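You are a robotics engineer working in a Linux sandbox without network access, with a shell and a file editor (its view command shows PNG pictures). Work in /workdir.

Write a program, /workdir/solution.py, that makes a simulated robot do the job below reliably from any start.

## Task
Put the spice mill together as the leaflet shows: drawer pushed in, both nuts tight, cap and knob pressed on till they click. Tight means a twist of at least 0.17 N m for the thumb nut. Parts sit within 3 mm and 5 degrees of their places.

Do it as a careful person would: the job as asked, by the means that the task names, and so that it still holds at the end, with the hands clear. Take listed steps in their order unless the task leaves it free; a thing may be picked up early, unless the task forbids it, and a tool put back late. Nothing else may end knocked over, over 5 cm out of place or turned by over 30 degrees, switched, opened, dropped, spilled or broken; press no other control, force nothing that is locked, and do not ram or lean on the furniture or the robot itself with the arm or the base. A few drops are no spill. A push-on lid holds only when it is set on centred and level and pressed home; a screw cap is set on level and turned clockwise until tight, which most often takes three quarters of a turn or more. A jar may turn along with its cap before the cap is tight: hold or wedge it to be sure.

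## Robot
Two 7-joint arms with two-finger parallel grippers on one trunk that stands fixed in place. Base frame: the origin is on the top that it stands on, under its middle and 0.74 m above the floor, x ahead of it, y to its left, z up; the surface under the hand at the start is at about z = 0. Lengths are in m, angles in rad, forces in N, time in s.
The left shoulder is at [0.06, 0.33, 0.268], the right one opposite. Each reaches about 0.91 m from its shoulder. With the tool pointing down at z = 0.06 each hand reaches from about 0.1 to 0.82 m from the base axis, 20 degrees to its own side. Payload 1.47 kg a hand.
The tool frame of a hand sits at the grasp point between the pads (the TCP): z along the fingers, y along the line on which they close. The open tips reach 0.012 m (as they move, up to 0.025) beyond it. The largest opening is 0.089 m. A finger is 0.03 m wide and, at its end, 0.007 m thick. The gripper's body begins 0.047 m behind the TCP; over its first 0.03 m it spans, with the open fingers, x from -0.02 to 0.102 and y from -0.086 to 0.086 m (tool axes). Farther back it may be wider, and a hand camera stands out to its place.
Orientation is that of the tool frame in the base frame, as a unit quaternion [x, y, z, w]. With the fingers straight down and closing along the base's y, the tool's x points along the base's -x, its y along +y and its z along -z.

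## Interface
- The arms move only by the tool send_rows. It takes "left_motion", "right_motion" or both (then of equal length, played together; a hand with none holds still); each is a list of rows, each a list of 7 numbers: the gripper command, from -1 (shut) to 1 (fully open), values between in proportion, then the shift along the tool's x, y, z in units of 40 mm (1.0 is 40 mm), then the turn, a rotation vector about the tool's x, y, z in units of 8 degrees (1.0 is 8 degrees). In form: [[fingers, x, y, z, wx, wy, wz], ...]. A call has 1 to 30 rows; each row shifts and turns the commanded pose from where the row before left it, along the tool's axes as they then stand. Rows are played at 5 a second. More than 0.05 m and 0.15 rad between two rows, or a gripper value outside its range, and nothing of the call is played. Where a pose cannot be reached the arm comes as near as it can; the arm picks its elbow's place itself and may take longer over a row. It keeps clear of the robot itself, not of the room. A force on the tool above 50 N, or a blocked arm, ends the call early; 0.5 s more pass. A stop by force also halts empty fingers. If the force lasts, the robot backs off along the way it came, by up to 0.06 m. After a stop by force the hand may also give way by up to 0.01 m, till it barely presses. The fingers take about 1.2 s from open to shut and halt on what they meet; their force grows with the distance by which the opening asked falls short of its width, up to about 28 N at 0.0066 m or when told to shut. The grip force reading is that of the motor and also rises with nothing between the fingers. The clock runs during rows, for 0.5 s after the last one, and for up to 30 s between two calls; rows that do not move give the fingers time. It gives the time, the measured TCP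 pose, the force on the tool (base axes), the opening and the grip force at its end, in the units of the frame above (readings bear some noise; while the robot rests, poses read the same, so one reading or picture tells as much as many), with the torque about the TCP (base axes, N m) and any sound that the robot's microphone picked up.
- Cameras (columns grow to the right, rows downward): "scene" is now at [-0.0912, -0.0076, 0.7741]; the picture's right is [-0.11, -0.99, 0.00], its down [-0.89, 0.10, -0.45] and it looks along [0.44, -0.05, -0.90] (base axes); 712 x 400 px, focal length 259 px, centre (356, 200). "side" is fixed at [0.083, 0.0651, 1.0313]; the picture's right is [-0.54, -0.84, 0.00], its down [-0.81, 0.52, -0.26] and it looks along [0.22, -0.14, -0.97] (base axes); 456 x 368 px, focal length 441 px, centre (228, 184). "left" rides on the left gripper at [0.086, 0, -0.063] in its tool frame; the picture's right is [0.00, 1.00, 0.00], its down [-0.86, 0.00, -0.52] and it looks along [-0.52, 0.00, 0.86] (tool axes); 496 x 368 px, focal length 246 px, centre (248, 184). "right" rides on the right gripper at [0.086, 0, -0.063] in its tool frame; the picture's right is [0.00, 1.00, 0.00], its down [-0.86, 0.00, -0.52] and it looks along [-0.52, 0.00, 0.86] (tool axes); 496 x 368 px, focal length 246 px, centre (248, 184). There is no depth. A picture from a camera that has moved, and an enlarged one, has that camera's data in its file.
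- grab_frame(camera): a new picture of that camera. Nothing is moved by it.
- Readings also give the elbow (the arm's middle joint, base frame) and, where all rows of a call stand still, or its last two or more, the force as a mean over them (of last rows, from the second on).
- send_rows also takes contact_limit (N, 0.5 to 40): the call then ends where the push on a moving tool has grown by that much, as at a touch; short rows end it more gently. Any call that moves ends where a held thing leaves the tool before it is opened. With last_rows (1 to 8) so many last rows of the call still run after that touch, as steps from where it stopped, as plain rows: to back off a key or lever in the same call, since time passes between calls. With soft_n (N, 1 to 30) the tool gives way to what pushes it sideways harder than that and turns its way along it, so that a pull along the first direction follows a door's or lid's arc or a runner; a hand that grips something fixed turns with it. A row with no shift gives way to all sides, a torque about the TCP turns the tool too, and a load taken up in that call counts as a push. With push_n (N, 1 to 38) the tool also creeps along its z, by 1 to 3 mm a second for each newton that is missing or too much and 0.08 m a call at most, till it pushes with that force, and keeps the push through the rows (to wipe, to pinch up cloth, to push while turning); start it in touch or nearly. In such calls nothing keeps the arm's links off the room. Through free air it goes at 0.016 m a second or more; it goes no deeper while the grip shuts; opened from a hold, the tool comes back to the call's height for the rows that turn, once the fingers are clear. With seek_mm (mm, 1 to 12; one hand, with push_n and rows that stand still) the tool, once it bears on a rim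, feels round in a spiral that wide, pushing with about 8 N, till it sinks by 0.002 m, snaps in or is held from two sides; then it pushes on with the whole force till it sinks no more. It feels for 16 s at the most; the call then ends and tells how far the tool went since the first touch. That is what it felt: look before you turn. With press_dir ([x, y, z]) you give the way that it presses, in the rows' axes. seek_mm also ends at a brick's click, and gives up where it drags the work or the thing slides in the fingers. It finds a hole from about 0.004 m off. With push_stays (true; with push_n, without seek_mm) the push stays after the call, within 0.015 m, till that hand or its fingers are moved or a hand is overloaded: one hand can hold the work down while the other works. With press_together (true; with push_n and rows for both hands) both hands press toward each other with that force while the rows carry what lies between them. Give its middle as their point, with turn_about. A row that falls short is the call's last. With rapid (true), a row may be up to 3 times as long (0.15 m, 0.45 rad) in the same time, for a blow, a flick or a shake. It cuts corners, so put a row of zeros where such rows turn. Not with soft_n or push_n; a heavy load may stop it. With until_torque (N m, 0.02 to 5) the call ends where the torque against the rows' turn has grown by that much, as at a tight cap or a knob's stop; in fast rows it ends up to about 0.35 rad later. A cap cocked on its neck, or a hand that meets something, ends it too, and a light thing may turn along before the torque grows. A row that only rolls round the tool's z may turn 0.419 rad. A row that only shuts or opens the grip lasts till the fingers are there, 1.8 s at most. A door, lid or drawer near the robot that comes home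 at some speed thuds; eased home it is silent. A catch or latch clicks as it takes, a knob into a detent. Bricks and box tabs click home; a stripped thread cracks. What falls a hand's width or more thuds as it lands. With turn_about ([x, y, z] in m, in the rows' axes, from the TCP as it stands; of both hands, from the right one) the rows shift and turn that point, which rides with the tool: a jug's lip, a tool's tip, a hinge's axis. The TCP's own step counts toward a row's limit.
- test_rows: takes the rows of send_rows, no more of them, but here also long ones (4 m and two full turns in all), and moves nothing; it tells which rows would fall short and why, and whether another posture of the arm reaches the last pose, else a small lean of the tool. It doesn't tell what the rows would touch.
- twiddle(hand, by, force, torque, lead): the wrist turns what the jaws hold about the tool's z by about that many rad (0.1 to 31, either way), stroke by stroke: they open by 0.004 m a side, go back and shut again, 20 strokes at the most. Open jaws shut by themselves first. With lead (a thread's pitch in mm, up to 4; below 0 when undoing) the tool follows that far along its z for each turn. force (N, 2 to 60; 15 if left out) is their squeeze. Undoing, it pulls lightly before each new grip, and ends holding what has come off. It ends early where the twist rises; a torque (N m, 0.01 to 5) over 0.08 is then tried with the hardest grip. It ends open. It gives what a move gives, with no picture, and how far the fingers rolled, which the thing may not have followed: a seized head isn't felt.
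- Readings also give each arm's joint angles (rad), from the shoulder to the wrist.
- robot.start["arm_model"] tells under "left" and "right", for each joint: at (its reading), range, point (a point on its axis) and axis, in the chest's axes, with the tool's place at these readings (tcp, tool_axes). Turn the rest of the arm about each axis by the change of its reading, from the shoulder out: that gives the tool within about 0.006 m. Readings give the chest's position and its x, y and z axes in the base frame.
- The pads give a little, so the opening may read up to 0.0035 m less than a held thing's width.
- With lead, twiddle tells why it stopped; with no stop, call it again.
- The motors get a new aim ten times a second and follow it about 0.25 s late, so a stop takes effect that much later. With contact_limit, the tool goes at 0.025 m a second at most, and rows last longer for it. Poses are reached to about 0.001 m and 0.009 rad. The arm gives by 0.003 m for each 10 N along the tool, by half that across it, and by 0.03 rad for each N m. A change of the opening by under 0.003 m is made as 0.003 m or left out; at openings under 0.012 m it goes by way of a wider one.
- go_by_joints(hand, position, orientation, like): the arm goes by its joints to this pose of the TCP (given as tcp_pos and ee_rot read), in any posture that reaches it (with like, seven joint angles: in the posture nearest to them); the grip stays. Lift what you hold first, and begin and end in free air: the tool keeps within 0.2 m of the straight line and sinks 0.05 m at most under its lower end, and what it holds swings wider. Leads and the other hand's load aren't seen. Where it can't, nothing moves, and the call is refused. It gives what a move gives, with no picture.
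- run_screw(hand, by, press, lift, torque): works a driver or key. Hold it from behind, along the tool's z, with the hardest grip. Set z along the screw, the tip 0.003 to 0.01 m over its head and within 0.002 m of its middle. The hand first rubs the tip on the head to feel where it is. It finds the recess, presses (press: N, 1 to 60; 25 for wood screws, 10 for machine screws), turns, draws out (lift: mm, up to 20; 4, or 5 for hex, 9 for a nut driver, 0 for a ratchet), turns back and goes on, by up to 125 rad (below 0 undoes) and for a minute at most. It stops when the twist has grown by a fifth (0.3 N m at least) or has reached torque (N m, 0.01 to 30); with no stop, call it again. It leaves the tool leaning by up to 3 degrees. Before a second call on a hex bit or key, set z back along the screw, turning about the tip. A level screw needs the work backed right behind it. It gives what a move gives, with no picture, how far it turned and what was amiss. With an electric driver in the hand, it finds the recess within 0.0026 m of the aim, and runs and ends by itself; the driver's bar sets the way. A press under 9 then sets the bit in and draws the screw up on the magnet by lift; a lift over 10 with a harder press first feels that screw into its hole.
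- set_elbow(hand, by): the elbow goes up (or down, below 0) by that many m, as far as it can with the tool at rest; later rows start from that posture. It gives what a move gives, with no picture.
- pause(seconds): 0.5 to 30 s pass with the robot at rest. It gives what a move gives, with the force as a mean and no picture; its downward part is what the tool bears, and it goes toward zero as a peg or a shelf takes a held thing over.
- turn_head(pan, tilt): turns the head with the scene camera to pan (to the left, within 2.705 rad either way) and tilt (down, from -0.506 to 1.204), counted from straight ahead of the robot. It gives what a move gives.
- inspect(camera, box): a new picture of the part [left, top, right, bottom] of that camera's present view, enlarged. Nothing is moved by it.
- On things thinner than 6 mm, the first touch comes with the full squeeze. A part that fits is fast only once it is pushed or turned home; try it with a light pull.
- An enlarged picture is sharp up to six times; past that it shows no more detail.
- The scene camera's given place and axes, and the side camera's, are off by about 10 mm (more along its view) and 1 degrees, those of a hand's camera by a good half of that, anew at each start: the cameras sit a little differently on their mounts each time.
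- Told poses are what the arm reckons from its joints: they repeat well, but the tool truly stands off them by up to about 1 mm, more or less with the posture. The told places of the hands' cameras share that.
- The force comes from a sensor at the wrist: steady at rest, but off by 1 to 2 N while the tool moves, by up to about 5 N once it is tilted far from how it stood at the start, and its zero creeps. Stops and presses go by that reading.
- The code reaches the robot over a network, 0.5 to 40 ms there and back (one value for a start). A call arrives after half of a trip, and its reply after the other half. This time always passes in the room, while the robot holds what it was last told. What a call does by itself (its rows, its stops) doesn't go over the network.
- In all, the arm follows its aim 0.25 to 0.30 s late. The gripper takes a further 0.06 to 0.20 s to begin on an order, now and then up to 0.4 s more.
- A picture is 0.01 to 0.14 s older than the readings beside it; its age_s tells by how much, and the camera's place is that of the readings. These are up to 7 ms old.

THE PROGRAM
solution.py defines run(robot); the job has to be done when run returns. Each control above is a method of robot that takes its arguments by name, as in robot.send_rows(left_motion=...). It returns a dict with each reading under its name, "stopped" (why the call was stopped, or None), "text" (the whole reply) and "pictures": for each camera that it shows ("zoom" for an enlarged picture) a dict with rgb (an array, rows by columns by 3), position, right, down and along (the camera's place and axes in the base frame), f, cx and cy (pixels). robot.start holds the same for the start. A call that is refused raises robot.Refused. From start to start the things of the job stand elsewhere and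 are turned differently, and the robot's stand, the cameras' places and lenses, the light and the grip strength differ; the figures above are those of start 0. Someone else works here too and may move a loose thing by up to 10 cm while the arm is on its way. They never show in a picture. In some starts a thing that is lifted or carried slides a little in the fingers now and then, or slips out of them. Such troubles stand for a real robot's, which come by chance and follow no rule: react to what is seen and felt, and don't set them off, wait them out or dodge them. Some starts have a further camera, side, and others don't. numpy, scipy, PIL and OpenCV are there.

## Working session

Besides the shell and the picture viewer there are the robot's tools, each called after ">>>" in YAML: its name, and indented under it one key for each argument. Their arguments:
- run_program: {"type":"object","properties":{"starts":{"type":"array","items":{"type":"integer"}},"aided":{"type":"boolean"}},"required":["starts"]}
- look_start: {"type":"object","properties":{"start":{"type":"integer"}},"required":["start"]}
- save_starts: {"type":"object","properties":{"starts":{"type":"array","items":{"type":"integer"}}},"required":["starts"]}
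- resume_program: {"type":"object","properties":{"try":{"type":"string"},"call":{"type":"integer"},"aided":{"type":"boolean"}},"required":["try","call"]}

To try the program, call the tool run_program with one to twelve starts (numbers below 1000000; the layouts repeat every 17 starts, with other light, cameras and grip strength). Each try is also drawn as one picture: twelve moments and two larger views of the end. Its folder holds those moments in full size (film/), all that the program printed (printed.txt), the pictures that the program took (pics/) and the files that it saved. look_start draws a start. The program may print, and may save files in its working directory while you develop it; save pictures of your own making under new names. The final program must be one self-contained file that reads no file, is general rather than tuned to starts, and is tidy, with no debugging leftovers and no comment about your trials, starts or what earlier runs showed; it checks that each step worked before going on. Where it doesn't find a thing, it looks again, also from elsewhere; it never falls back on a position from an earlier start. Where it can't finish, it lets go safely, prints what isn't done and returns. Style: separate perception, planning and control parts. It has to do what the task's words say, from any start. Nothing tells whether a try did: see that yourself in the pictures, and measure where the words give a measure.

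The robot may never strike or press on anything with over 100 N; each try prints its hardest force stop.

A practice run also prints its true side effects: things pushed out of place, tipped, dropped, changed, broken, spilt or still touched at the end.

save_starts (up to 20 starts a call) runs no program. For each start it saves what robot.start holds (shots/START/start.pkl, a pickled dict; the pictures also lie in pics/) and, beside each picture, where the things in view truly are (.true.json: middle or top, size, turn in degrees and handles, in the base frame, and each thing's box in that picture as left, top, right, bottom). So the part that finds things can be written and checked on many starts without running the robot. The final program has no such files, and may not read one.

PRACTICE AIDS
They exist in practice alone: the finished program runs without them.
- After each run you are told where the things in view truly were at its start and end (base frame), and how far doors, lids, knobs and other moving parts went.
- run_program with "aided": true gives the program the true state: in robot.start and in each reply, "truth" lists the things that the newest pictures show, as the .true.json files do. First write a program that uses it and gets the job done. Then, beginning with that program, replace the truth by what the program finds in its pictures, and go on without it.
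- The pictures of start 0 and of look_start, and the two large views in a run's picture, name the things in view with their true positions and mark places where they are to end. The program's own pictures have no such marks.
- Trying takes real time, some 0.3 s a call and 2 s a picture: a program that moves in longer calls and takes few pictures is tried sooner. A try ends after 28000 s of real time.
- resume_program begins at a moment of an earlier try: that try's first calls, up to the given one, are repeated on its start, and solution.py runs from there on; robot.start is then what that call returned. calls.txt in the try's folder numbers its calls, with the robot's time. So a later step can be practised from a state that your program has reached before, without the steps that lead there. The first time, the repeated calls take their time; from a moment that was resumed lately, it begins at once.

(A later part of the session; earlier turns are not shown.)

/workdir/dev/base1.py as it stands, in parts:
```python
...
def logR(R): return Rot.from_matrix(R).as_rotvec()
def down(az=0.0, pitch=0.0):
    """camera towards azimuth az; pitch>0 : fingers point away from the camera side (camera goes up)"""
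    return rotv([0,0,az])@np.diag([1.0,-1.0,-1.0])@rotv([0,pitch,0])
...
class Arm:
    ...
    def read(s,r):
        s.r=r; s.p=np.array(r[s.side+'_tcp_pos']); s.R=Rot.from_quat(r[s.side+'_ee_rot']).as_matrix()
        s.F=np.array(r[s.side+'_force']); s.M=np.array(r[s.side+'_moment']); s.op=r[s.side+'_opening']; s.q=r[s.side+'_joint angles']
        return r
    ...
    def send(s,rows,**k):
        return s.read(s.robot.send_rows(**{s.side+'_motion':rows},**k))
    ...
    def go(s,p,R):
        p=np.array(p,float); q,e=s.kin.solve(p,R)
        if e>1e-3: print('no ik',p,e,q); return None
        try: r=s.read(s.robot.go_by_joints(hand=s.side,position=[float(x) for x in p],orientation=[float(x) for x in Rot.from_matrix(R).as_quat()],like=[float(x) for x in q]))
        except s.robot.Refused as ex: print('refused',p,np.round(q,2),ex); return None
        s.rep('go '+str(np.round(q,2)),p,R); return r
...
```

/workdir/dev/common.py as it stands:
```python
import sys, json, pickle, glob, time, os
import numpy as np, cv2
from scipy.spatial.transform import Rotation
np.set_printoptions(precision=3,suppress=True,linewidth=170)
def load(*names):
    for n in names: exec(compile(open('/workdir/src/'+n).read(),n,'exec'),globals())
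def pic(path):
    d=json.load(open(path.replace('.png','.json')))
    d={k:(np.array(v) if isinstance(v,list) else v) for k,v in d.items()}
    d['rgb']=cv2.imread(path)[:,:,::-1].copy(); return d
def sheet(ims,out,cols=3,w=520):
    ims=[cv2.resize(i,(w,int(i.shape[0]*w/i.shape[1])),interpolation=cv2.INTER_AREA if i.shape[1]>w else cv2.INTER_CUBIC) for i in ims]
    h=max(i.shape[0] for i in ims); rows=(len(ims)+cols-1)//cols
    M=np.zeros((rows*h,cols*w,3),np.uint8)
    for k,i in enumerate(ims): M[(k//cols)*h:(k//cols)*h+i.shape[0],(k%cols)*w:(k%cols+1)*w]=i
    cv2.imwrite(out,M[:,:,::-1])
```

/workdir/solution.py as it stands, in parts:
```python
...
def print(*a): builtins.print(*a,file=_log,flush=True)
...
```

```bash
cd /workdir; cat dev/fitdims.py; cat dev/fitfing.py; cat dev/fitparts.py
```

```text
import common; common.load('a_geometry.py')
from common import *
GREEN,BRASS,RED,WOOD,STEEL,DARK,PINE,BLACK=range(8)
class V:
    def __init__(s,d,cam):
        s.d=d; s.cam=cam; U,_,W=np.linalg.svd(np.array([d['right'],d['down'],d['along']]).T); s.told=Pose(d['position'],U@W)
        s.f=d['f']; s.c=np.array([d['cx'],d['cy']])-0.5; s.rgb=d['rgb']
        s.img=cv2.GaussianBlur(np.sqrt(d['rgb'].astype(np.float32)/255),(0,0),0.8); s.pose=s.told; s.own=np.zeros(6)
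    def set(s,corr): 
        s.pose=(s.told*Pose(corr[:3],turn(corr[3:]))).stepped(s.own)
    def proj(s,P):
        q=s.pose.local(P); return q[:,:2]/q[:,2:]*s.f+s.c,q
def match(v,P,T,L):
    uv,q=v.proj(P); t=v.proj(P+T*0.01)[0]-uv; t/=np.linalg.norm(t,axis=1)[:,None]+1e-12; n=np.c_[-t[:,1],t[:,0]]
    s=np.arange(-L-2,L+3); prof=0
    for k in (-1.5,0,1.5):
        g=(uv[:,None]+n[:,None]*s[None,:,None]+t[:,None]*k).astype(np.float32)
        prof=prof+cv2.remap(v.img,g[...,0],g[...,1],cv2.INTER_LINEAR,borderMode=cv2.BORDER_REPLICATE)/3
    e=np.linalg.norm(prof[:,2:]-prof[:,:-2],axis=2)/2
    pk=(e[:,1:-1]>=e[:,:-2])&(e[:,1:-1]>e[:,2:]); sc=np.where(pk,np.minimum(e[:,1:-1],0.04)*np.exp(-0.5*(s[2:-2]/(0.6*L))**2),0)
    k=sc.argmax(1); i=np.arange(len(k)); a,b,c=e[i,k],e[i,k+1],e[i,k+2]
    off=s[2:-2][k]+np.clip(0.5*(a-c)/np.minimum(a-2*b+c,-1e-9),-.5,.5)
    h,w=v.img.shape[:2]; ok=(uv>3).all(1)&(uv[:,0]<w-4)&(uv[:,1]<h-4)&(sc.max(1)>0)
    wgt=np.clip((b-0.005)/0.015,0,1)*ok
    g=np.c_[n*v.f/q[:,2:],-(n*q[:,:2]).sum(1)*v.f/q[:,2]**2]@v.pose.R.T
    return off,wgt,g,uv,n
def fit(build,dims,free,groups,corr,fitcam=False,sched=(14,10,8,6,4,3,3,2,2),own=(0.3e-3,0.0005),dimsig=3.0,count=500,verbose=True):
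    """groups: list of [pose, sig6, views]"""
    cams=sorted(corr); views=[v for g in groups for v in g[2]]
    nd=len(free); o_p=nd; o_c=o_p+6*len(groups); o_v=o_c+6*len(cams); N=o_v+6*len(views)
    d0=dict(dims); p0=[g[0] for g in groups]
    for L in sched:
        cache={}
        H=np.zeros((N,N)); b=np.zeros(N); rs=[]; vi=0
        for gi,G in enumerate(groups):
            pose,sig,vs=G[:3]; bf=G[3] if len(G)>3 else build
            if bf not in cache:
                m=bf(**dims); cache[bf]=(m,[bf(**{**dims,k:dims[k]+0.01}).points-m.points for k in free])
            m,dm=cache[bf]
            for v in vs:
                v.set(corr[v.cam]); eye=pose.local(v.pose.p); P,T,w0=m.outline(eye,count); e,sh=m.last
                X=pose(P); off,w,g,uv,n=match(v,X,T@pose.R.T,L)
                J=np.zeros((len(X),N))
                for k in range(nd): J[:,k]=(((dm[k][m.edges[e,0]]*(1-sh[:,None])+dm[k][m.edges[e,1]]*sh[:,None])@pose.R.T)*g).sum(1)/0.01
                J[:,o_p+6*gi:o_p+6*gi+6]=np.c_[g,np.cross(X-pose.p,g)]
                Jc=-np.c_[g,np.cross(X-v.pose.p,g)]; ci=cams.index(v.cam)
                J[:,o_c+6*ci:o_c+6*ci+6]=np.c_[Jc[:,:3]@v.pose.R,Jc[:,3:]@v.pose.R]; J[:,o_v+6*vi:o_v+6*vi+6]=Jc
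                w=w*w0/(1+(off/(0.35*L))**2)**2/(0.35*L)**2*0.3
                H+=J.T@(J*w[:,None]); b+=J.T@(w*off); rs.append(np.median(np.abs(off[w>0])) if (w>0).any() else -1); v.dbg=(uv,n,off,w)
                so=np.r_[[own[0]]*3,[own[1]]*3] if not getattr(v,'fixed',0) else np.full(6,1e-6); sl=slice(o_v+6*vi,o_v+6*vi+6); H[sl,sl]+=np.diag(so**-2); b[sl]-=v.own/so**2; vi+=1
            sl=slice(o_p+6*gi,o_p+6*gi+6); sig=np.array(sig); H[sl,sl]+=np.diag(sig**-2.); b[sl]-=p0[gi].step_to(pose)/sig**2
        for k,name in enumerate(free): H[k,k]+=dimsig**-2; b[k]-=(dims[name]-d0[name])/dimsig**2
        for ci,c in enumerate(cams):
            sl=slice(o_c+6*ci,o_c+6*ci+6); sig=np.r_[[.005]*3,[.01]*3] if fitcam else np.full(6,1e-7)
            H[sl,sl]+=np.diag(sig**-2); 
            if fitcam: b[sl]-=corr[c]/sig**2
        x=np.linalg.solve(H,b)
        for k,name in enumerate(free): dims[name]+=x[k]
        for gi,g in enumerate(groups): g[0]=g[0].stepped(x[o_p+6*gi:o_p+6*gi+6])
        for ci,c in enumerate(cams): corr[c]=corr[c]+x[o_c+6*ci:o_c+6*ci+6]
        for vi,v in enumerate(views): v.own=v.own+x[o_v+6*vi:o_v+6*vi+6]
    sd=np.sqrt(np.diag(np.linalg.inv(H)))
    if verbose:
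        print('res',np.round(rs,2)); print(' '.join(f'{k}={dims[k]:.2f}({sd[i]:.2f})' for i,k in enumerate(free)))
        for g in groups[:4]: print('pose',g[0].p*1000,round(g[0].yaw/DEG,2),round(g[0].tilt/DEG,2))
    for v in views: v.set(corr[v.cam])
def draw(v,m,pose,k=2,gamma=0.7):
    im=cv2.resize((255*(v.rgb/255.)**gamma).astype(np.uint8),None,fx=k,fy=k,interpolation=cv2.INTER_CUBIC)
    P,T,w=m.outline(pose.local(v.pose.p),900); uv,_=v.proj(pose(P))
    for p in uv: cv2.circle(im,(int(((p[0]+.5)*k-.5)*16),int(((p[1]+.5)*k-.5)*16)),20,(255,0,255),-1,cv2.LINE_AA,4)
    return im
def case(W=90,Dp=60,top=75,tt=8,bt=6,ww=84,wd=54,hole=21,sx=74,sr=3,sh=91,bz=55,br=11,bh=4.5,ow=41,oh=46,bw=90,bd=60,**k):
    s=[block((-bw,bw),(-bd,bd),(0,bt),GREEN),block((-ww,-ow),(-wd,wd),(bt,top-tt),DARK),block((ow,ww),(-wd,wd),(bt,top-tt),DARK),block((-ow,ow),(-wd,-wd+6),(oh,top-tt),DARK),block((-ow,ow),(wd-6,wd),(bt,top-tt),DARK)]
    pts,f,mt=lathe([(hole,top-tt),(99,top-tt),(99,top),(hole,top)],GREEN)
    r=np.hypot(pts[:,0],pts[:,1]); out=r>0.09; k=np.arange(len(pts))%32; a=k*np.pi/16; d=np.c_[np.cos(a),np.sin(a)]; d/=np.abs(d).max(1)[:,None]
    pts[out,:2]=(d*[W*MM,Dp*MM])[out]; s.append((pts,f,mt))
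    s+=[lathe([(0,top),(sr,top),(sr,sh-1),(sr-1,sh),(0,sh)],STEEL,(x,0,0),sides=16) for x in(-sx,sx)]+[cylinder(br,bz-8,bz,BRASS,bore=bh)]
    return Mesh(*s)
def defaults(f):
    import inspect; return {k:float(p.default) for k,p in inspect.signature(f).parameters.items() if isinstance(p.default,(int,float))}
def data(run):
    return [(t,side,op,V(z,side)) for t,side,op,z in pickle.load(open(f'/workdir/runs/{run}/data.pkl','rb'))]
if __name__=='__main__':
  for run in ('007_start0','007_start17'):
    D=data(run); vs=[v for t,s,o,v in D if t=='case']; corr={'left':np.zeros(6),'right':np.zeros(6)}; dims=defaults(case)
    G=[[level([.38,-.03,.012],-np.pi/2),[.003,.003,.001,.002,.002,.02],vs]]
    fit(case,dims,['top'],G,corr,True,sched=(24,24,18,14,10,8))
    fit(case,dims,list(dims),G,corr,True,own=(0.5e-3,0.001))
    print({k:np.r_[c[:3]*1000,c[3:]/DEG] for k,c in corr.items()})
    print(np.array([np.r_[v.own[:3]*1000,v.own[3:]/DEG] for v in vs]))
    pickle.dump(corr,open(f'/workdir/dev/corr_{run}.pkl','wb'))
    if run.endswith('t0'): sheet([draw(v,case(**dims),G[0][0]) for v in [vs[i] for i in (0,2,7,15)]],'/workdir/pics/m.png',2,800)
from fitdims import *
a=np.arcsin(0.5157); MOUNT=Pose([0.086,0,-0.063],np.array([[0,1,0],[-np.cos(a),0,-np.sin(a)],[-np.sin(a),0,np.cos(a)]]).T)
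def finger_build(op):
    def f(tip=12.1,fw=16.0,pw=15.0,pt=2.0,ft=7.0,ptip=1.0,gap=0.0,bk=12.5,bz0=13.0,bw2=10.0,fl=41.,off=9.0,**k):
        h=op*500; z=tip+np.sqrt(55**2-(h-off)**2)-np.sqrt(55**2-(44.35-off)**2); h=h+gap
        s=[]
        for g in(-1,1):
            s+=[block((-pw,pw),(g*h,g*(h+pt)),(z-fl+2,z-ptip),BLACK),block((-fw,fw),(g*(h+pt),g*(h+ft)),(z-fl,z),BLACK),block((-bw2,bw2),(g*(h+ft),g*(h+bk)),(z-fl,z-bz0),BLACK)]
        m=Mesh(*s); m.creases[:]=False
        old=m.outline
        def outline(eye,count):
            P,T,w=old(eye,count); w=w*(P[:,2]>(z-27)*MM); return P,T,w
        m.outline=outline
        return m
    return f
if __name__=='__main__':
    corr={};G=[];FG=[]
    dims=defaults(case); dims.update(W=89,Dp=59.5,top=77,tt=9,bt=8,ww=83,wd=55,hole=21.4,sx=74.5,bz=58,br=13.6,bh=4.7); fd=defaults(finger_build(0)); dims.update(fd)
    for run in ('007_start0','007_start17'):
        D=data(run); c=pickle.load(open(f'corr_{run}.pkl','rb'))
        for t,s,o,v in D: v.cam=run+s
        for s in c: corr[run+s]=c[s]
        G.append([level([.38,-.03,.012],-np.pi/2),[.003,.003,.0005,.002,.002,.02],[v for t,s,o,v in D if t=='case']])
        for t,s,o,v in D:
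            if t=="fingers" and o>0.01: v.fixed=1; FG.append([v.told*MOUNT.inverse(),[1e-6]*6,[v],finger_build(o)])
    fit(case,dims,["W","Dp","sx"],G+FG,corr,True,sched=(12,8,8,6,4,4))

    fit(case,dims,list(dims),G+FG,corr,True,own=(0.5e-3,0.001),sched=(3,3,3,2,2,2,2,2))
    for k,c in corr.items(): print(k,np.r_[c[:3]*1000,c[3:]/DEG])
    for g in G: print(np.array([np.r_[v.own[:3]*1000,v.own[3:]/DEG] for v in g[2]]).std(0))
    pickle.dump(corr,open('corr.pkl','wb'))
    sheet([draw(g[2][0],g[3](**dims),g[0],gamma=.5) for g in [FG[i] for i in (0,2,9,11)]],'/workdir/pics/m.png',2,800)
from fitdims import *
def spindle(pr=3.8,pl=9.0,cr=16.5,cz=28.,cr2=9.,sr=5.,s1=89.,sq=3.5,s2=100.,tr=3.,top=109.,**k):
    return Mesh(lathe([(0,0),(pr-1.2,0),(pr,2),(pr,pl),(cr,pl),(cr2,cz),(sr,cz),(sr,s1),(0,s1)],STEEL),block((-sq,sq),(-sq,sq),(s1,s2),STEEL),lathe([(0,s2),(tr,s2),(tr,top-1),(tr-.8,top),(0,top)],STEEL,sides=16))
def ring(r0=20.5,z1=15.,r1=27.6,top=25.,ri=14.5,ri0=18.,rm=12.5,zm=17.,**k):
    return Mesh(lathe([(ri0,0),(r0,0),(r0,z1),(r1,z1),(r1,top),(ri,top),(rm,zm)],STEEL))
def hopper(rb=32.,zb=14.,rn=21.,zn=19.,rt=37.,zt=42.,rti=34.,rni=17.,hub=10.,h0=34.,h1=52.,bore=5.5,aw=10.,ah=5.,ex=74.,er=12.5,eh=3.7,bw=4.,b1=40.,**k):
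    return Mesh(lathe([(rb-3,0),(rb,0),(rb,zb),(rn+2,zn),(rni,zn),(rni,zb-3),(rb-3,zb-3)],GREEN),lathe([(rni,zn),(rn,zn),(rt,zt),(rti,zt)],BRASS),cylinder(hub,h0,h1,GREEN,bore=bore),
      *[b for g in(-1,1) for b in(block((g*(rb-2),g*(ex-6)),(-aw,aw),(0,ah-.05),GREEN),cylinder(er,0,ah,GREEN,(g*ex,0,0),bore=eh),block((-bw,bw),(g*(hub-1),g*(rti-1)),(h0,b1),GREEN))])
def wheel(r=16.5,h=8.,bore=6.,**k): return Mesh(cylinder(r,0,h,BRASS,bore=bore))
def crank(hr=11.,hh=10.,sq=3.8,w0=7.,w1=5.,ah=5.,L=82.,er=9.,eh=6.,pr=3.2,top=26.,**k):
    pts,f,mt=cylinder(hr,0,hh,GREEN,bore=1); r=np.hypot(pts[:,0],pts[:,1]); a=(np.arange(len(pts))%32)*np.pi/16; d=np.c_[np.cos(a),np.sin(a)]; d/=np.abs(d).max(1)[:,None]
    pts[r<.002,:2]=(d*sq*MM)[r<.002]
    return Mesh((pts,f,mt),prism([(7,-w0),(L-3,-w1),(L-3,w1),(7,w0)],0,ah,GREEN),cylinder(er,0,eh,GREEN,(L,0,0)),lathe([(0,eh),(pr,eh),(pr,top-1),(pr-.8,top),(0,top)],STEEL,(L,0,0),sides=16))
def nut(r0=8.5,z1=9.,r1=11.7,z2=21.,top=22.,r2=10.5,bore=3.8,**k): return Mesh(lathe([(0,12),(bore,12),(bore,0),(r0,0),(r0,z1),(r1,z1),(r1,z2),(r2,top),(0,top)],BRASS))
def cap(r=10.,h=16.,bore=3.6,**k): return Mesh(lathe([(0,10),(bore,10),(bore,0),(r,0),(r,h),(0,h)],RED))
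def knob(r0=9.5,z1=19.,r1=11.,z2=24.,r2=15.,z3=32.,r3=14.5,z4=37.5,r4=11.5,top=40.,r5=7.,bore=4.,**k): return Mesh(lathe([(0,18),(bore,18),(bore,0),(r0,0),(r0,z1),(r2,z2),(r3,z3),(r4,z4),(r5,top),(0,top)],WOOD))
def drawer(fw=47.,fh=42.,f0=0.,ft=7.,bw=40.,bh=36.,bl=95.,wt=4.,ch=2.,cl=6.,kz=21.,kr=11.,sr=3.5,k0=12.,k1=24.,fl=3.,bk=3.,**k):
    s=[block((-fw,fw),(-ft,0),(f0,fh),DARK),block((-bw+wt,bw-wt),(bl-bk-wt,bl-bk),(0,bh),PINE),block((-bw+wt,bw-wt),(0,bl-bk-wt),(0,fl),PINE),
       prism([(bw-wt,0),(bw,0),(bw,bl-cl),(bw-ch,bl),(bw-wt,bl)],0,bh,PINE),prism([(-bw,0),(wt-bw,0),(wt-bw,bl),(ch-bw,bl),(-bw,bl-cl)],0,bh,PINE),
       lathe([(0,0),(sr,0),(sr,k0-1),(kr-3,k0-.5),(kr,k0+3),(kr,k1-4),(kr-3,k1-.7),(0,k1)],BRASS,(0,-ft,kz),-EY,sides=24)]
    return Mesh(*s)
corr=pickle.load(open('corr.pkl','rb'))
D0=data('007_start0'); D1=data('007_start17')
for D,r in((D0,'007_start0'),(D1,'007_start17')):
    for t,s,o,v in D: v.cam=r+s
def old(run,ks,side): return [V(pic(f'/workdir/runs/{run}/pics/{k:03d}_zoom.png'),'007_start0'+side) for k in ks]
def get(tag): return [v for D in(D0,D1) for t,s,o,v in D if t==tag]
FLAT=[.002,.002,.0001,.001,.001,.05]
J={'spindle':(spindle,level([.426,.122,.012],7*DEG),old('004_start0',[11,13,15],'left')),
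'ring':(ring,level([.381,.277,.012]),old('004_start0',[18,20,22],'left')),
'hopper':(hopper,level([.225,.194,.012],-156*DEG),old('004_start0',[25,27,29],'left')),
'wheel':(wheel,level([.468,-.154,.012]),old('005_start0',[22,26],'right')),
'crank':(crank,level([.411,-.314,.012],159*DEG)*Pose([-.040,0,0]),old('005_start0',[31,36],'right')),
'nut':(nut,level([.256,-.156,.012]),old('005_start0',[51],'right')),
'knob':(knob,level([.204,-.101,.012]),old('005_start0',[56],'right')),
'drawer':(drawer,level([.207,-.291,.012],63*DEG)*Pose([0,-.032,0]),old('005_start0',[42,46],'right'))}
if __name__=='__main__':
  ims=[]
  for name in sys.argv[1:]:
    b,pose,vs=J[name]; vs=vs+get(name); dims=defaults(b); G=[[pose,FLAT,vs]]; print('==',name)
    fit(b,dims,[],G,corr,sched=(16,12,10),verbose=False,own=(.0004,.0005))
    fit(b,dims,list(dims),G,corr,sched=(16,14,12,10,8,8,6,5,4,3,3,3),own=(.0004,.0005))
    sel=np.linspace(0,len(vs)-1,4).round().astype(int)
    ims+=[draw(vs[i],b(**dims),G[0][0]) for i in sel]
  sheet(ims,'/workdir/pics/m.png',4,440)
```

View /workdir/start0/pics/000_scene.png

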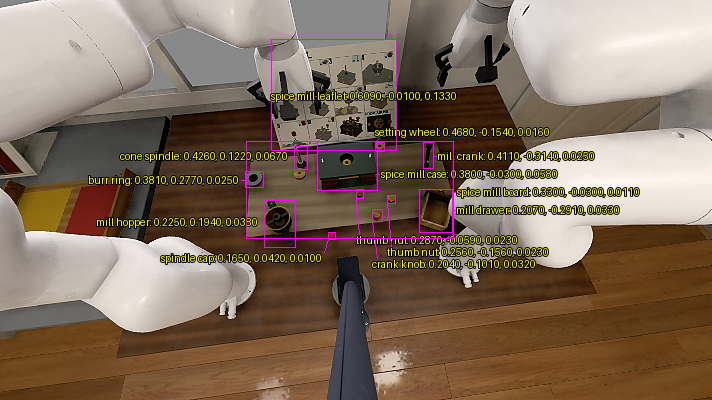

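```bash
cd /workdir; ls pics; cat solution.py | tail -40; cat shots/0/pics/000_scene.true.json | head -60; python3 -c "
import pickle
s=pickle.load(open('shots/0/start.pkl','rb'))
for k,v in s.items():
    if k not in('pictures',): print(k, str(v)[:1500])
"
```

```text
leaf.png
m.png
m1.png
        except s.robot.Refused as ex: print('refused',p,np.round(q,2),ex); return None
        s.rep('go '+str(np.round(q,2)),p,R); return r
    def grip(s,w,n=1):
        s.g=float(np.clip(2*w/0.0887-1,-1,1)); r=s.send([[s.g,0,0,0,0,0,0]]*n); print('grip',w,s.op,r[s.side+'_grip_force'],r['time']); return r
    def aim(s,target,dist,az,pitch):
        R=down(az,pitch); al=R@np.array([-0.5165,0,0.8563])
        return np.array(target)-al*dist-R@CAM_P,R
    def zoom(s,P,half):
        C=s.p+s.R@CAM_P; right=s.R@np.array([0,1,0]); dn=s.R@np.array([-0.8563,0,-0.5165]); al=s.R@np.array([-0.5165,0,0.8563])
        d=np.array(P)-C; f=245.9
        u=248+f*d@right/(d@al); v=184+f*d@dn/(d@al); h=f*half/(d@al)
        box=[int(np.clip(u-h*1.35,0,490)),int(np.clip(v-h,0,360)),int(np.clip(u+h*1.35,5,496)),int(np.clip(v+h,5,368))]
        try: r=s.robot.inspect(camera=s.side,box=box)
        except s.robot.Refused as e: print(e); return None
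        return r['pictures']['zoom']
def run(robot):
    L=Arm(robot,'left'); Rr=Arm(robot,'right'); D=np.radians
    L.go([0.33,0.40,0.31],down(0)); Rr.go([0.33,-0.33,0.31],down(0))
    def st(A,tag,p,R): print(tag,np.round((A.p-p)*1000,1),np.round(np.degrees(logR(A.R@R.T)),2),A.F,A.r['time'])
    A=Rr; R=down(D(-90)); 
    for p in ([0.33,-0.23,0.12],[0.36,-0.2,0.16]):
        p=np.array(p); A.move(p,R); st(A,'moved',p,R)
        for i in range(2): A.read(robot.pause(seconds=0.5)); st(A,'pause',p,R)
        for i in range(2): A.send([[1,0,0,0,0,0,0]]); st(A,'zero',p,R)
        for i in range(4): A.send(A.rows(p,R)); st(A,'corr',p,R)
        for i in range(5): A.send([[1,0.005,0,0,0,0,0]]); st(A,'x+0.2 (base -y)',p,R)
        for i in range(5): A.send([[1,0,0,0.005,0,0,0]]); st(A,'z+0.2',p,R)
        for i in range(3):
            z=robot.grab_frame(camera='right')['pictures']['right']; A.read(robot.pause(seconds=0.5))
            print('mount',np.round((z['position']-A.p)@A.R*1000,2),np.round(z['along']@A.R,4),np.round(z['right']@A.R,4))
    for w in (0.0887,0.024,0.0):
        A.grip(w); A.move([0.33,-0.23,0.045],R); r=A.move([0.33,-0.23,0.02],R,contact_limit=3); print(r['text'][:400])
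        A.read(robot.pause(seconds=0.5)); st(A,'rest',np.array([0.33,-0.23,0.012]),R)
    A.move([0.33,-0.23,0.25],R)
    A.grip(0.0887); data=[]
    A.go([0.33,-0.15,0.25],down(D(0)))
    p,R=L.aim([0.35,-0.15,0.36],0.4,D(90),D(-59)); L.go(p,R)
    for az,w in ((0,0.0887),(90,0.0887),(90,0.024),(-90,0.0)):
        A.grip(w); A.move([0.33,-0.15,0.25],down(D(az))); data.append(('grip',A.p,A.R,A.op,L.zoom([0.33,-0.15,0.38],0.18)))
    pickle.dump(data,open('data.pkl','wb'))
{"time_s": 0.0, "things": [{"name": "spice mill case", "centre": [0.38, -0.03, 0.058], "size": [0.18, 0.12, 0.091], "yaw": -90.0, "tilt": 0, "foot_top_z": [0.012, 0.103], "box": [317, 141, 377, 190]}, {"name": "mill drawer", "centre": [0.207, -0.291, 0.033], "size": [0.094, 0.126, 0.042], "yaw": 63.0, "tilt": 0, "foot_top_z": [0.012, 0.054], "handles": [[0.259, -0.318, 0.033]], "box": [419, 189, 452, 232]}, {"name": "cone spindle", "centre": [0.426, 0.122, 0.067], "size": [0.034, 0.034, 0.109], "yaw": 7.0, "tilt": 0, "foot_top_z": [0.012, 0.121], "box": [294, 146, 307, 169]}, {"name": "burr ring", "centre": [0.381, 0.277, 0.025], "size": [0.056, 0.056, 0.025], "yaw": 158.0, "tilt": 0, "foot_top_z": [0.012, 0.037], "box": [245, 171, 263, 187]}, {"name": "mill hopper", "centre": [0.225, 0.194, 0.038], "size": [0.173, 0.074, 0.052], "yaw": -156.0, "tilt": 0, "foot_top_z": [0.012, 0.064], "box": [264, 200, 295, 247]}, {"name": "setting wheel", "centre": [0.468, -0.154, 0.016], "size": [0.034, 0.034, 0.008], "yaw": 110.0, "tilt": 0, "foot_top_z": [0.012, 0.02], "box": [375, 142, 384, 151]}, {"name": "mill crank", "centre": [0.411, -0.314, 0.025], "size": [0.102, 0.022, 0.026], "yaw": 159.0, "tilt": 0, "foot_top_z": [0.012, 0.038], "box": [423, 142, 433, 168]}, {"name": "thumb nut", "centre": [0.287, -0.059,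 0.023], "size": [0.024, 0.024, 0.022], "yaw": -139.0, "tilt": 0, "foot_top_z": [0.012, 0.034], "box": [356, 189, 363, 198]}, {"name": "thumb nut", "centre": [0.256, -0.156, 0.023], "size": [0.024, 0.024, 0.022], "yaw": -143.0, "tilt": 0, "foot_top_z": [0.012, 0.034], "box": [387, 195, 395, 203]}, {"name": "spindle cap", "centre": [0.165, 0.042, 0.01], "size": [0.02, 0.02, 0.016], "yaw": 95.0, "tilt": 90, "foot_top_z": [-0.002, 0.021], "box": [328, 232, 335, 239]}, {"name": "crank knob", "centre": [0.204, -0.101, 0.032], "size": [0.03, 0.03, 0.04], "yaw": -69.0, "tilt": 0, "foot_top_z": [0.012, 0.052], "box": [372, 209, 382, 221]}, {"name": "spice mill leaflet", "centre": [0.609, -0.01, 0.133], "size": [0.42, 0.193, 0.265], "yaw": -88.0, "tilt": 0, "foot_top_z": [0.0, 0.265], "box": [271, 39, 396, 150]}, {"name": "spice mill board", "centre": [0.33, -0.03, 0.011], "size": [0.66, 0.28, 0.022], "yaw": -90.0, "tilt": 0, "foot_top_z": [0.0, 0.022], "box": [246, 141, 453, 238]}]}stopped None
text time: 0.0
left_tcp_pos: [0.3838, 0.0782, 0.3119]
left_ee_rot: [0.0, 1.0, 0.0, -0.001]
left_force: [0.0, 0.0, 0.0]
left_moment: [0.0, 0.0, 0.0]
left_opening: 0.0887
left_grip_force: 0.0
left_joint angles: [0.651, -0.234, 0.009, 2.044, 0.002, 1.332, -2.482]
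left_elbow: [0.0458, 0.34, 0.5649]
right_tcp_pos: [0.4337, -0.3297, 0.3124]
right_ee_rot: [0.0, 1.0, 0.0, -0.001]
right_force: [0.0, 0.0, 0.0]
right_moment: [0.0, 0.0, 0.0]
right_opening: 0.0887
right_grip_force: 0.0
right_joint angles: [-0.81, -0.471, 0.651, 2.145, 0.284, 1.389, 2.875]
right_elbow: [0.017, -0.2389, 0.5481]
chest position: [0.0, 0.0003, 0.2681]
chest axes: [[1.0, 0.0, 0.0], [0.0, 1.0, 0.0], [0.0, 0.0, 1.0]]
head pan, tilt: [-0.11, 1.108]
time 0.0
left_tcp_pos [0.3838, 0.0782, 0.3119]
left_ee_rot [0.0, 1.0, 0.0, -0.001]
left_force [0.0, 0.0, 0.0]
left_moment [0.0, 0.0, 0.0]
left_opening 0.0887
left_grip_force 0.0
left_joint angles [0.651, -0.234, 0.009, 2.044, 0.002, 1.332, -2.482]
left_elbow [0.0458, 0.34, 0.5649]
right_tcp_pos [0.4337, -0.3297, 0.3124]
right_ee_rot [0.0, 1.0, 0.0, -0.001]
right_force [0.0, 0.0, 0.0]
right_moment [0.0, 0.0, 0.0]
right_opening 0.0887
right_grip_force 0.0
right_joint angles [-0.81, -0.471, 0.651, 2.145, 0.284, 1.389, 2.875]
right_elbow [0.017, -0.2389, 0.5481]
chest position [0.0, 0.0003, 0.2681]
chest axes [[1.0, 0.0, 0.0], [0.0, 1.0, 0.0], [0.0, 0.0, 1.0]]
head pan, tilt [-0.11, 1.108]
arm_model {'left': {'at': [0.65153, -0.23335, 0.0082, 2.04448, 0.00209, 1.33169, -2.48186], 'range': [[-3.05433, 3.05433], [-2.02458, 2.05949], [-3.05433, 3.05433], [-0.05236, 3.15905], [-3.05433, 3.05433], [-1.65806, 3.10669], [-3.05433, 3.05433]], 'point': [[0.06, 0.33, 0.0], [0.06, 0.33, 0.0], [0.0061, 0.3711, 0.2851], [0.0465, 0.3398, 0.2972], [0.324, 0.1246, 0.291], [0.324, 0.1246, 0.291], [0.3839, 0.0782, 0.1939]], 'axis': [[0.0, 0.0, -1.0], [0.6064, 0.7952, 0.0], [0.1839, -0.1402, -0.9729], [0.6127, 0.7903, 0.0019], [-0.7678, 0.5948, 0.2381], [0.6123, 0.7906, -0.0002], [0.0011, -0.0006, 1.0]], 'slides': [False, False, False, False,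 False, False, False], 'tcp': [0.3838, 0.0783, 0.0441], 'tool_axes': [[-1.0, -0.0006, 0.0011], [-0.0006, 1.0, 0.0006], [-0.0011, 0.0006, -1.0]]}, 'right': {'at': [-0.81053, -0.47141, 0.65153, 2.14536, 0.28397, 1.38998, 2.87473], 'range': [[-3.05433, 3.05433], [-2.02458, 2.05949], [-3.05433, 3.05433], [-0.05236, 3.15905], [-3.05433, 3.05433], [-1.65806, 3.10669], [-3.05433, 3.05433]], 'point': [[0.06, -0.33, 0.0], [0.06, -0.33, 0.0], [-0.0317, -0.2336, 0.2611], [0.017, -0.2386, 0.28], [0.3607, -0.3099, 0.2912], [0.3607, -0.3099, 0.2912], [0.4339, -0.3299, 0.1941]], 'axis': [[0.0, 0.0, 1.0], [0.7247, 0.6891, 0.0], [-0.3129, 0.3291, 0.8909], [0.2039, 0.9394, -0.2754], [0.9488, -0.259, -0.181], [0.2634, 0.9647, 0.0001], [-0.0011, 0.0004, -1.0]], 'slides': [False, False, False, False, False, False, False], 'tcp': [0.4337, -0.3298, 0.0443], 'tool_axes': [[-1
```

```bash
cd /workdir; cut -c1-190 runs/008_start0/log.txt | head -90; cat runs/008_start0/calls.txt | head -8 | cut -c1-200
```

```text
left go [-0.24 -0.69 -0.01  2.4  -0.01  1.43 -0.25] [0.33 0.4  0.31] err [-0.4  0.1  0.2] [0.   0.11 0.  ] F [ 0.  -0.4 -0.2] M [0.05 0.   0.  ] op 0.0887 q [-0.26, -0.696, 0.003, 2.403, 0.0
right go [ 0.   -0.73  0.    2.42  0.    1.45  0.  ] [ 0.33 -0.33  0.31] err [-0.1  0.2 -0.2] [-0.11  0.   -0.23] F [0.1 0.  0.1] M [0.   0.02 0.  ] op 0.0887 q [0.021, -0.728, -0.012, 2.423
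right move [ 0.33 -0.23  0.12] err [ 0.6 -0.1  0.6] [0.   0.   0.16] F [ 0.   0.  -0.1] M [-0.01 -0.01  0.  ] op 0.0887 q [-0.241, -0.564, 0.634, 2.803, 0.431, 0.857, 1.597] t 10.4  
moved [ 0.6 -0.1  0.6] [ 0.    0.   -0.16] [ 0.   0.  -0.1] 10.4
pause [ 0.5 -0.2  0.7] [ 0.    0.   -0.08] [ 0.  -0.1  0. ] 11.5
pause [ 0.5 -0.1  0.7] [ 0.    0.   -0.08] [ 0.  -0.1  0.1] 12.5
zero [ 0.5 -0.1  0.7] [ 0.    0.   -0.08] [-0.2  0.1  0. ] 13.3
zero [ 0.5 -0.1  0.7] [ 0.    0.   -0.08] [-0.2  0.  -0.1] 14.1
corr [ 0.2 -0.4 -0.5] [ 0.    0.   -0.08] [0.  0.  0.2] 14.9
corr [0.4 0.9 0.5] [ 0.    0.   -0.08] [-0.1  0.   0.1] 15.7
corr [-0.8 -0.1 -0.4] [ 0.    0.   -0.08] [-0.1  0.1 -0.2] 16.5
corr [ 0.3 -0.5  0.4] [ 0.    0.   -0.08] [-0.2 -0.1  0.2] 17.2
x+0.2 (base -y) [ 0.2 -0.6  0.3] [ 0.    0.   -0.08] [-0.1 -0.3  0.3] 18.0
x+0.2 (base -y) [ 0.2 -0.5  0.3] [ 0.    0.   -0.08] [-0.2 -0.2  0.2] 18.8
x+0.2 (base -y) [ 0.2 -0.5  0.3] [ 0.    0.   -0.08] [ 0.  -0.2  0.1] 19.6
x+0.2 (base -y) [ 0.3 -1.4  0.3] [ 0.    0.   -0.08] [ 0.  -0.3  0. ] 20.4
x+0.2 (base -y) [ 0.4 -1.3  0.3] [ 0.    0.   -0.08] [ 0.  -0.2  0.1] 21.2
z+0.2 [ 0.4 -1.3  0.3] [ 0.    0.   -0.08] [ 0.1 -0.4  0. ] 22.0
z+0.2 [ 0.4 -1.3  0.3] [ 0.    0.   -0.08] [ 0.1 -0.1  0.1] 22.8
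z+0.2 [ 0.1 -1.2 -0.8] [ 0.    0.   -0.08] [ 0.1 -0.1 -0.1] 23.6
z+0.2 [ 0.2 -1.1 -0.7] [ 0.    0.   -0.08] [-0.1  0.  -0.1] 24.4
z+0.2 [ 0.2 -1.1 -0.8] [ 0.    0.   -0.08] [-0.1  0.  -0.2] 25.2
mount [ 85.9   -0.12 -63.7 ] [-0.5164 -0.0012  0.8563] [-9.e-04  1.e+00  8.e-04]
mount [ 85.9   -0.12 -63.7 ] [-0.5164 -0.0012  0.8563] [-9.e-04  1.e+00  8.e-04]
mount [ 85.9   -0.12 -63.8 ] [-0.5164 -0.0012  0.8563] [-9.e-04  1.e+00  9.e-04]
right move [ 0.36 -0.2   0.16] err [-0.4 -0.6  0. ] [ 0.    0.   -0.32] F [0.4 0.  0.1] M [0.   0.05 0.  ] op 0.0887 q [-0.276, -0.508, 0.665, 2.628, 0.375, 0.96, 1.669] t 29.4  
moved [-0.4 -0.6  0. ] [0.   0.   0.32] [0.4 0.  0.1] 29.4
pause [-0.3 -0.6  0. ] [ 0.08 -0.08  0.32] [0.3 0.  0.2] 30.4
pause [-0.3 -0.6  0. ] [ 0.08 -0.08  0.32] [0.1 0.  0.1] 31.4
zero [-0.3 -0.6  0. ] [ 0.08 -0.08  0.32] [0.3 0.  0.1] 32.2
zero [-0.3 -0.6  0. ] [ 0.08 -0.08  0.32] [0.3 0.1 0.1] 33.0
corr [ 0.8  0.5 -0.4] [ 0.08 -0.08 -0.16] [ 0.  -0.2  0. ] 33.8
corr [-0.5  0.6 -0.2] [ 0.08 -0.08 -0.16] [-0.1  0.2  0. ] 34.6
corr [-0.1 -0.6  0.9] [0.24 0.41 0.32] [ 0.1 -0.1  0.1] 35.4
corr [-0.4 -0.6 -0.2] [-0.32 -0.   -0.16] [ 0.1 -0.1  0. ] 36.2
x+0.2 (base -y) [-0.3 -0.5 -0.1] [-0.41 -0.08 -0.16] [0.2 0.  0.1] 37.0
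x+0.2 (base -y) [-0.3 -0.5 -0.1] [-0.32 -0.   -0.16] [ 0.2 -0.1 -0.1] 37.8
x+0.2 (base -y) [-0.3 -0.5 -0.1] [-0.41 -0.08 -0.16] [ 0.2  0.  -0.1] 38.5
x+0.2 (base -y) [-0.3 -0.5 -0.1] [-0.41 -0.08 -0.16] [ 0.2 -0.1  0. ] 39.3
x+0.2 (base -y) [-0.3 -0.5 -0.1] [-0.41 -0.08 -0.16] [ 0.2 -0.1  0.1] 40.1
z+0.2 [-0.3 -0.5 -0.1] [-0.41 -0.08 -0.16] [0. 0. 0.] 40.9
z+0.2 [-0.3 -0.5 -0.1] [-0.41 -0.08 -0.16] [ 0.3 -0.1 -0.1] 41.7
z+0.2 [-0.5 -0.4 -1.3] [-0.32 -0.   -0.16] [ 0.1 -0.1  0. ] 42.5
z+0.2 [-0.5 -0.4 -1.2] [-0.32 -0.   -0.16] [ 0.1 -0.1  0.1] 43.3
z+0.2 [-0.5 -0.4 -1.2] [-0.32 -0.   -0.16] [0. 0. 0.] 44.1
mount [ 85.56  -0.24 -63.92] [-0.5149 -0.0015  0.8573] [-0.0012  1.      0.0011]
mount [ 85.56  -0.24 -63.92] [-0.5149 -0.0015  0.8573] [-0.0012  1.      0.0011]
mount [ 85.56  -0.24 -63.92] [-0.5149 -0.0015  0.8573] [-0.0012  1.      0.0011]
grip 0.0887 0.0887 0.1 48.1
right move [ 0.33  -0.23   0.045] err [ 0.1 -0.2 -0.1] [0.16 0.   0.16] F [-0.2 -0.2 -0.1] M [ 0.03 -0.03  0.  ] op 0.0887 q [-0.314, -0.262, 0.763, 2.88, 0.393, 0.485, 1.655] t 49.3  
right move [ 0.33 -0.23  0.02] err [ 0.7 -0.5  4.2] [ 0.    0.   -0.16] F [-0.3  0.   1.7] M [ 0.02  0.07 -0.01] op 0.0887 q [-0.38, -0.148, 0.81, 2.887, 0.298, 0.372, 1.71] t 51.0 stopped i
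time: 51.0
left_tcp_pos: [0.3298, 0.3999, 0.3102]
left_ee_rot: [1.0, -0.001, 0.0, 0.0]
left_force: [0.1, -0.3, 0.2]
left_moment: [0.03, 0.01, -0.01]
left_opening: 0.0887
left_grip_force: 0.0
left_joint angles: [-0.26, -0.695, 0.005, 2.402, 0.003, 1.433, -0.258]
left_elbow: [-0.082, 0.2919, 0.5268]
right_tcp_pos: [0.3307, -0.2305, 0.0242]
right_ee_rot: [0.708, -0.706, 0.0, 0.0]
right_force: [-0.3, 
rest [ 0.7 -0.5 12.2] [0.   0.   0.16] [-0.2  0.   1.2] 52.1
grip 0.024 0.0245 1.3 55.0
right move [ 0.33  -0.23   0.045] err [-1.6 -0.1 -2.2] [-0.16 -0.   -0.08] F [ 0.   0.  -0.1] M [0.   0.   0.01] op 0.024 q [-0.314, -0.255, 0.764, 2.882, 0.391, 0.48, 1.651] t 55.8  
right move [ 0.33 -0.23  0.02] err [-0.9 -0.4 16.8] [-0.16 -0.   -0.08] F [-0.7 -0.1  1.7] M [-0.02  0.01  0.  ] op 0.024 q [-0.333, -0.223, 0.777, 2.883, 0.368, 0.449, 1.663] t 57.0 stopped
time: 57.0
left_tcp_pos: [0.3298, 0.3999, 0.3102]
left_ee_rot: [1.0, -0.001, 0.001, 0.0]
left_force: [0.2, 0.0, 0.1]
left_moment: [-0.01, 0.04, 0.0]
left_opening: 0.0887
left_grip_force: 0.0
left_joint angles: [-0.26, -0.695, 0.005, 2.402, 0.003, 1.433, -0.258]
left_elbow: [-0.082, 0.2919, 0.5268]
right_tcp_pos: [0.3291, -0.2304, 0.0368]
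right_ee_rot: [0.708, -0.707, -0.001, 0.001]
right_force: [-
rest [-0.7 -0.4 24.8] [-0.    0.16  0.08] [0.  0.  0.8] 58.0
grip 0.0 0.0 22.6 59.4
right move [ 0.33  -0.23   0.045] err [0.7 0.3 0.5] [ 0.    0.   -0.16] F [ 0.   0.1 -0.1] M [-0.02  0.    0.  ] op 0.0 q [-0.314, -0.262, 0.761, 2.876, 0.391, 0.49, 1.649] t 60.2  
right move [ 0.33 -0.23  0.02] err [ 0.   0.6 16.7] [-0.16 -0.   -0.16] F [-0.5 -0.2  2.6] M [-0.03  0.03  0.  ] op 0.0045 q [-0.335, -0.216, 0.78, 2.88, 0.363, 0.445, 1.672] t 61.4 stopped 
time: 61.4
left_tcp_pos: [0.3298, 0.3999, 0.3102]
left_ee_rot: [1.0, -0.001, 0.001, 0.0]
left_force: [0.0, -0.1, -0.1]
left_moment: [0.02, 0.0, -0.01]
left_opening: 0.0887
left_grip_force: 0.1
1 3.3 s go_by_joints
2 7.3 s go_by_joints
3 10.4 s send_rows
4 11.5 s pause
5 12.5 s pause
6 13.3 s send_rows
7 14.1 s send_rows
8 14.9 s send_rows
```

```bash
cd /workdir; cat > dev/exp6.py <<'EOF'
def run(robot):
    Rr=Arm(robot,'right'); D=np.radians; A=Rr
    R=down(D(-60)); p=np.array([0.38,-0.1,0.16]); A.go(p,R)
    def st(tag,p): print(tag,np.round((A.p-p)*1000,1),np.round(np.degrees(logR(A.R@R.T)),2),np.round((np.array(A.q)-q0)*1000).astype(int),A.r['time'])
    q0=np.array(A.q); st('go',p)
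    def step(d,n=1,z=0): 
        A.send([[1,*[float(x) for x in R.T@np.array(d)/n/40],0,0,0]]*n+[[1,0,0,0,0,0,0]]*z)
    cur=p.copy()
    for i in range(14): step([0,0.3,0]); cur=cur+[0,.0003,0]; st('y+.3',cur)
    for i in range(8): step([0,-0.3,0]); cur=cur-[0,.0003,0]; st('y-.3',cur)
    for i in range(10): step([0,0,-0.3]); cur=cur-[0,0,.0003]; st('z-.3',cur)
    for d in ([0,0,10],[0,0,10],[0,0,20],[10,10,10],[10,10,10],[-10,5,10],[0,0,3],[0,0,3]):
        step(d); st('off'+str(d),cur+np.array(d)/1000); step(-np.array(d)); st('back',cur)
    for i in range(3):
        A.read(robot.go_by_joints(hand='right',position=[float(x) for x in cur+[0,0,0.01]],orientation=[float(x) for x in Rot.from_matrix(R).as_quat()],like=list(A.q)));st('gj up',cur+[0,0,.01])
        A.read(robot.go_by_joints(hand='right',position=[float(x) for x in cur],orientation=[float(x) for x in Rot.from_matrix(R).as_quat()],like=list(A.q)));st('gj',cur)
EOF
cat dev/base1.py dev/exp6.py > solution.py
```

```text
(no output)
```

>>> run_program:
  starts: [0]

```text
start 0: the program ran to its end; ended at 45 s after 55 calls; force stops 0; side effects: none; picture: runs/009_start0/film.png
truly, at the start (base frame, m): spice mill case middle [0.38, -0.03, 0.058], turned -90.0 degrees; mill drawer middle [0.207, -0.291, 0.033], turned 63.0 degrees; cone spindle middle [0.426, 0.122, 0.067], turned 7.0 degrees; burr ring middle [0.381, 0.277, 0.025], turned 158.0 degrees; mill hopper middle [0.225, 0.194, 0.038], turned -156.0 degrees; setting wheel middle [0.468, -0.154, 0.016], turned 110.0 degrees; mill crank middle [0.411, -0.314, 0.025], turned 159.0 degrees; thumb nut middle [0.287, -0.059, 0.023], turned -139.0 degrees; thumb nut middle [0.256, -0.156, 0.023], turned -143.0 degrees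; spindle cap middle [0.165, 0.042, 0.01], turned 95.0 degrees; crank knob middle [0.204, -0.101, 0.032], turned -69.0 degrees; spice mill leaflet middle [0.609, -0.01, 0.133], turned -88.0 degrees; spice mill board middle [0.33, -0.03, 0.011], turned -90.0 degrees
truly, at the end (base frame, m): spice mill case middle [0.38, -0.03, 0.058], turned -90.0 degrees; mill drawer middle [0.207, -0.291, 0.033], turned 63.0 degrees; cone spindle middle [0.426, 0.122, 0.067], turned 7.0 degrees; burr ring middle [0.381, 0.277, 0.025], turned 158.0 degrees; mill hopper middle [0.225, 0.194, 0.038], turned -156.0 degrees; setting wheel middle [0.468, -0.154, 0.016], turned 110.0 degrees; mill crank middle [0.411, -0.314, 0.025], turned 159.0 degrees; thumb nut middle [0.287, -0.059, 0.023], turned -139.0 degrees; thumb nut middle [0.256, -0.156, 0.023], turned -143.0 degrees; spindle cap middle [0.165, 0.042, 0.01], turned 95.0 degrees; crank knob middle [0.204, -0.101, 0.032], turned -69.0 degrees; spice mill board middle [0.33, -0.03, 0.011], turned -90.0 degrees; spice mill leaflet middle [0.609, -0.01, 0.133], turned -88.0 degrees
```

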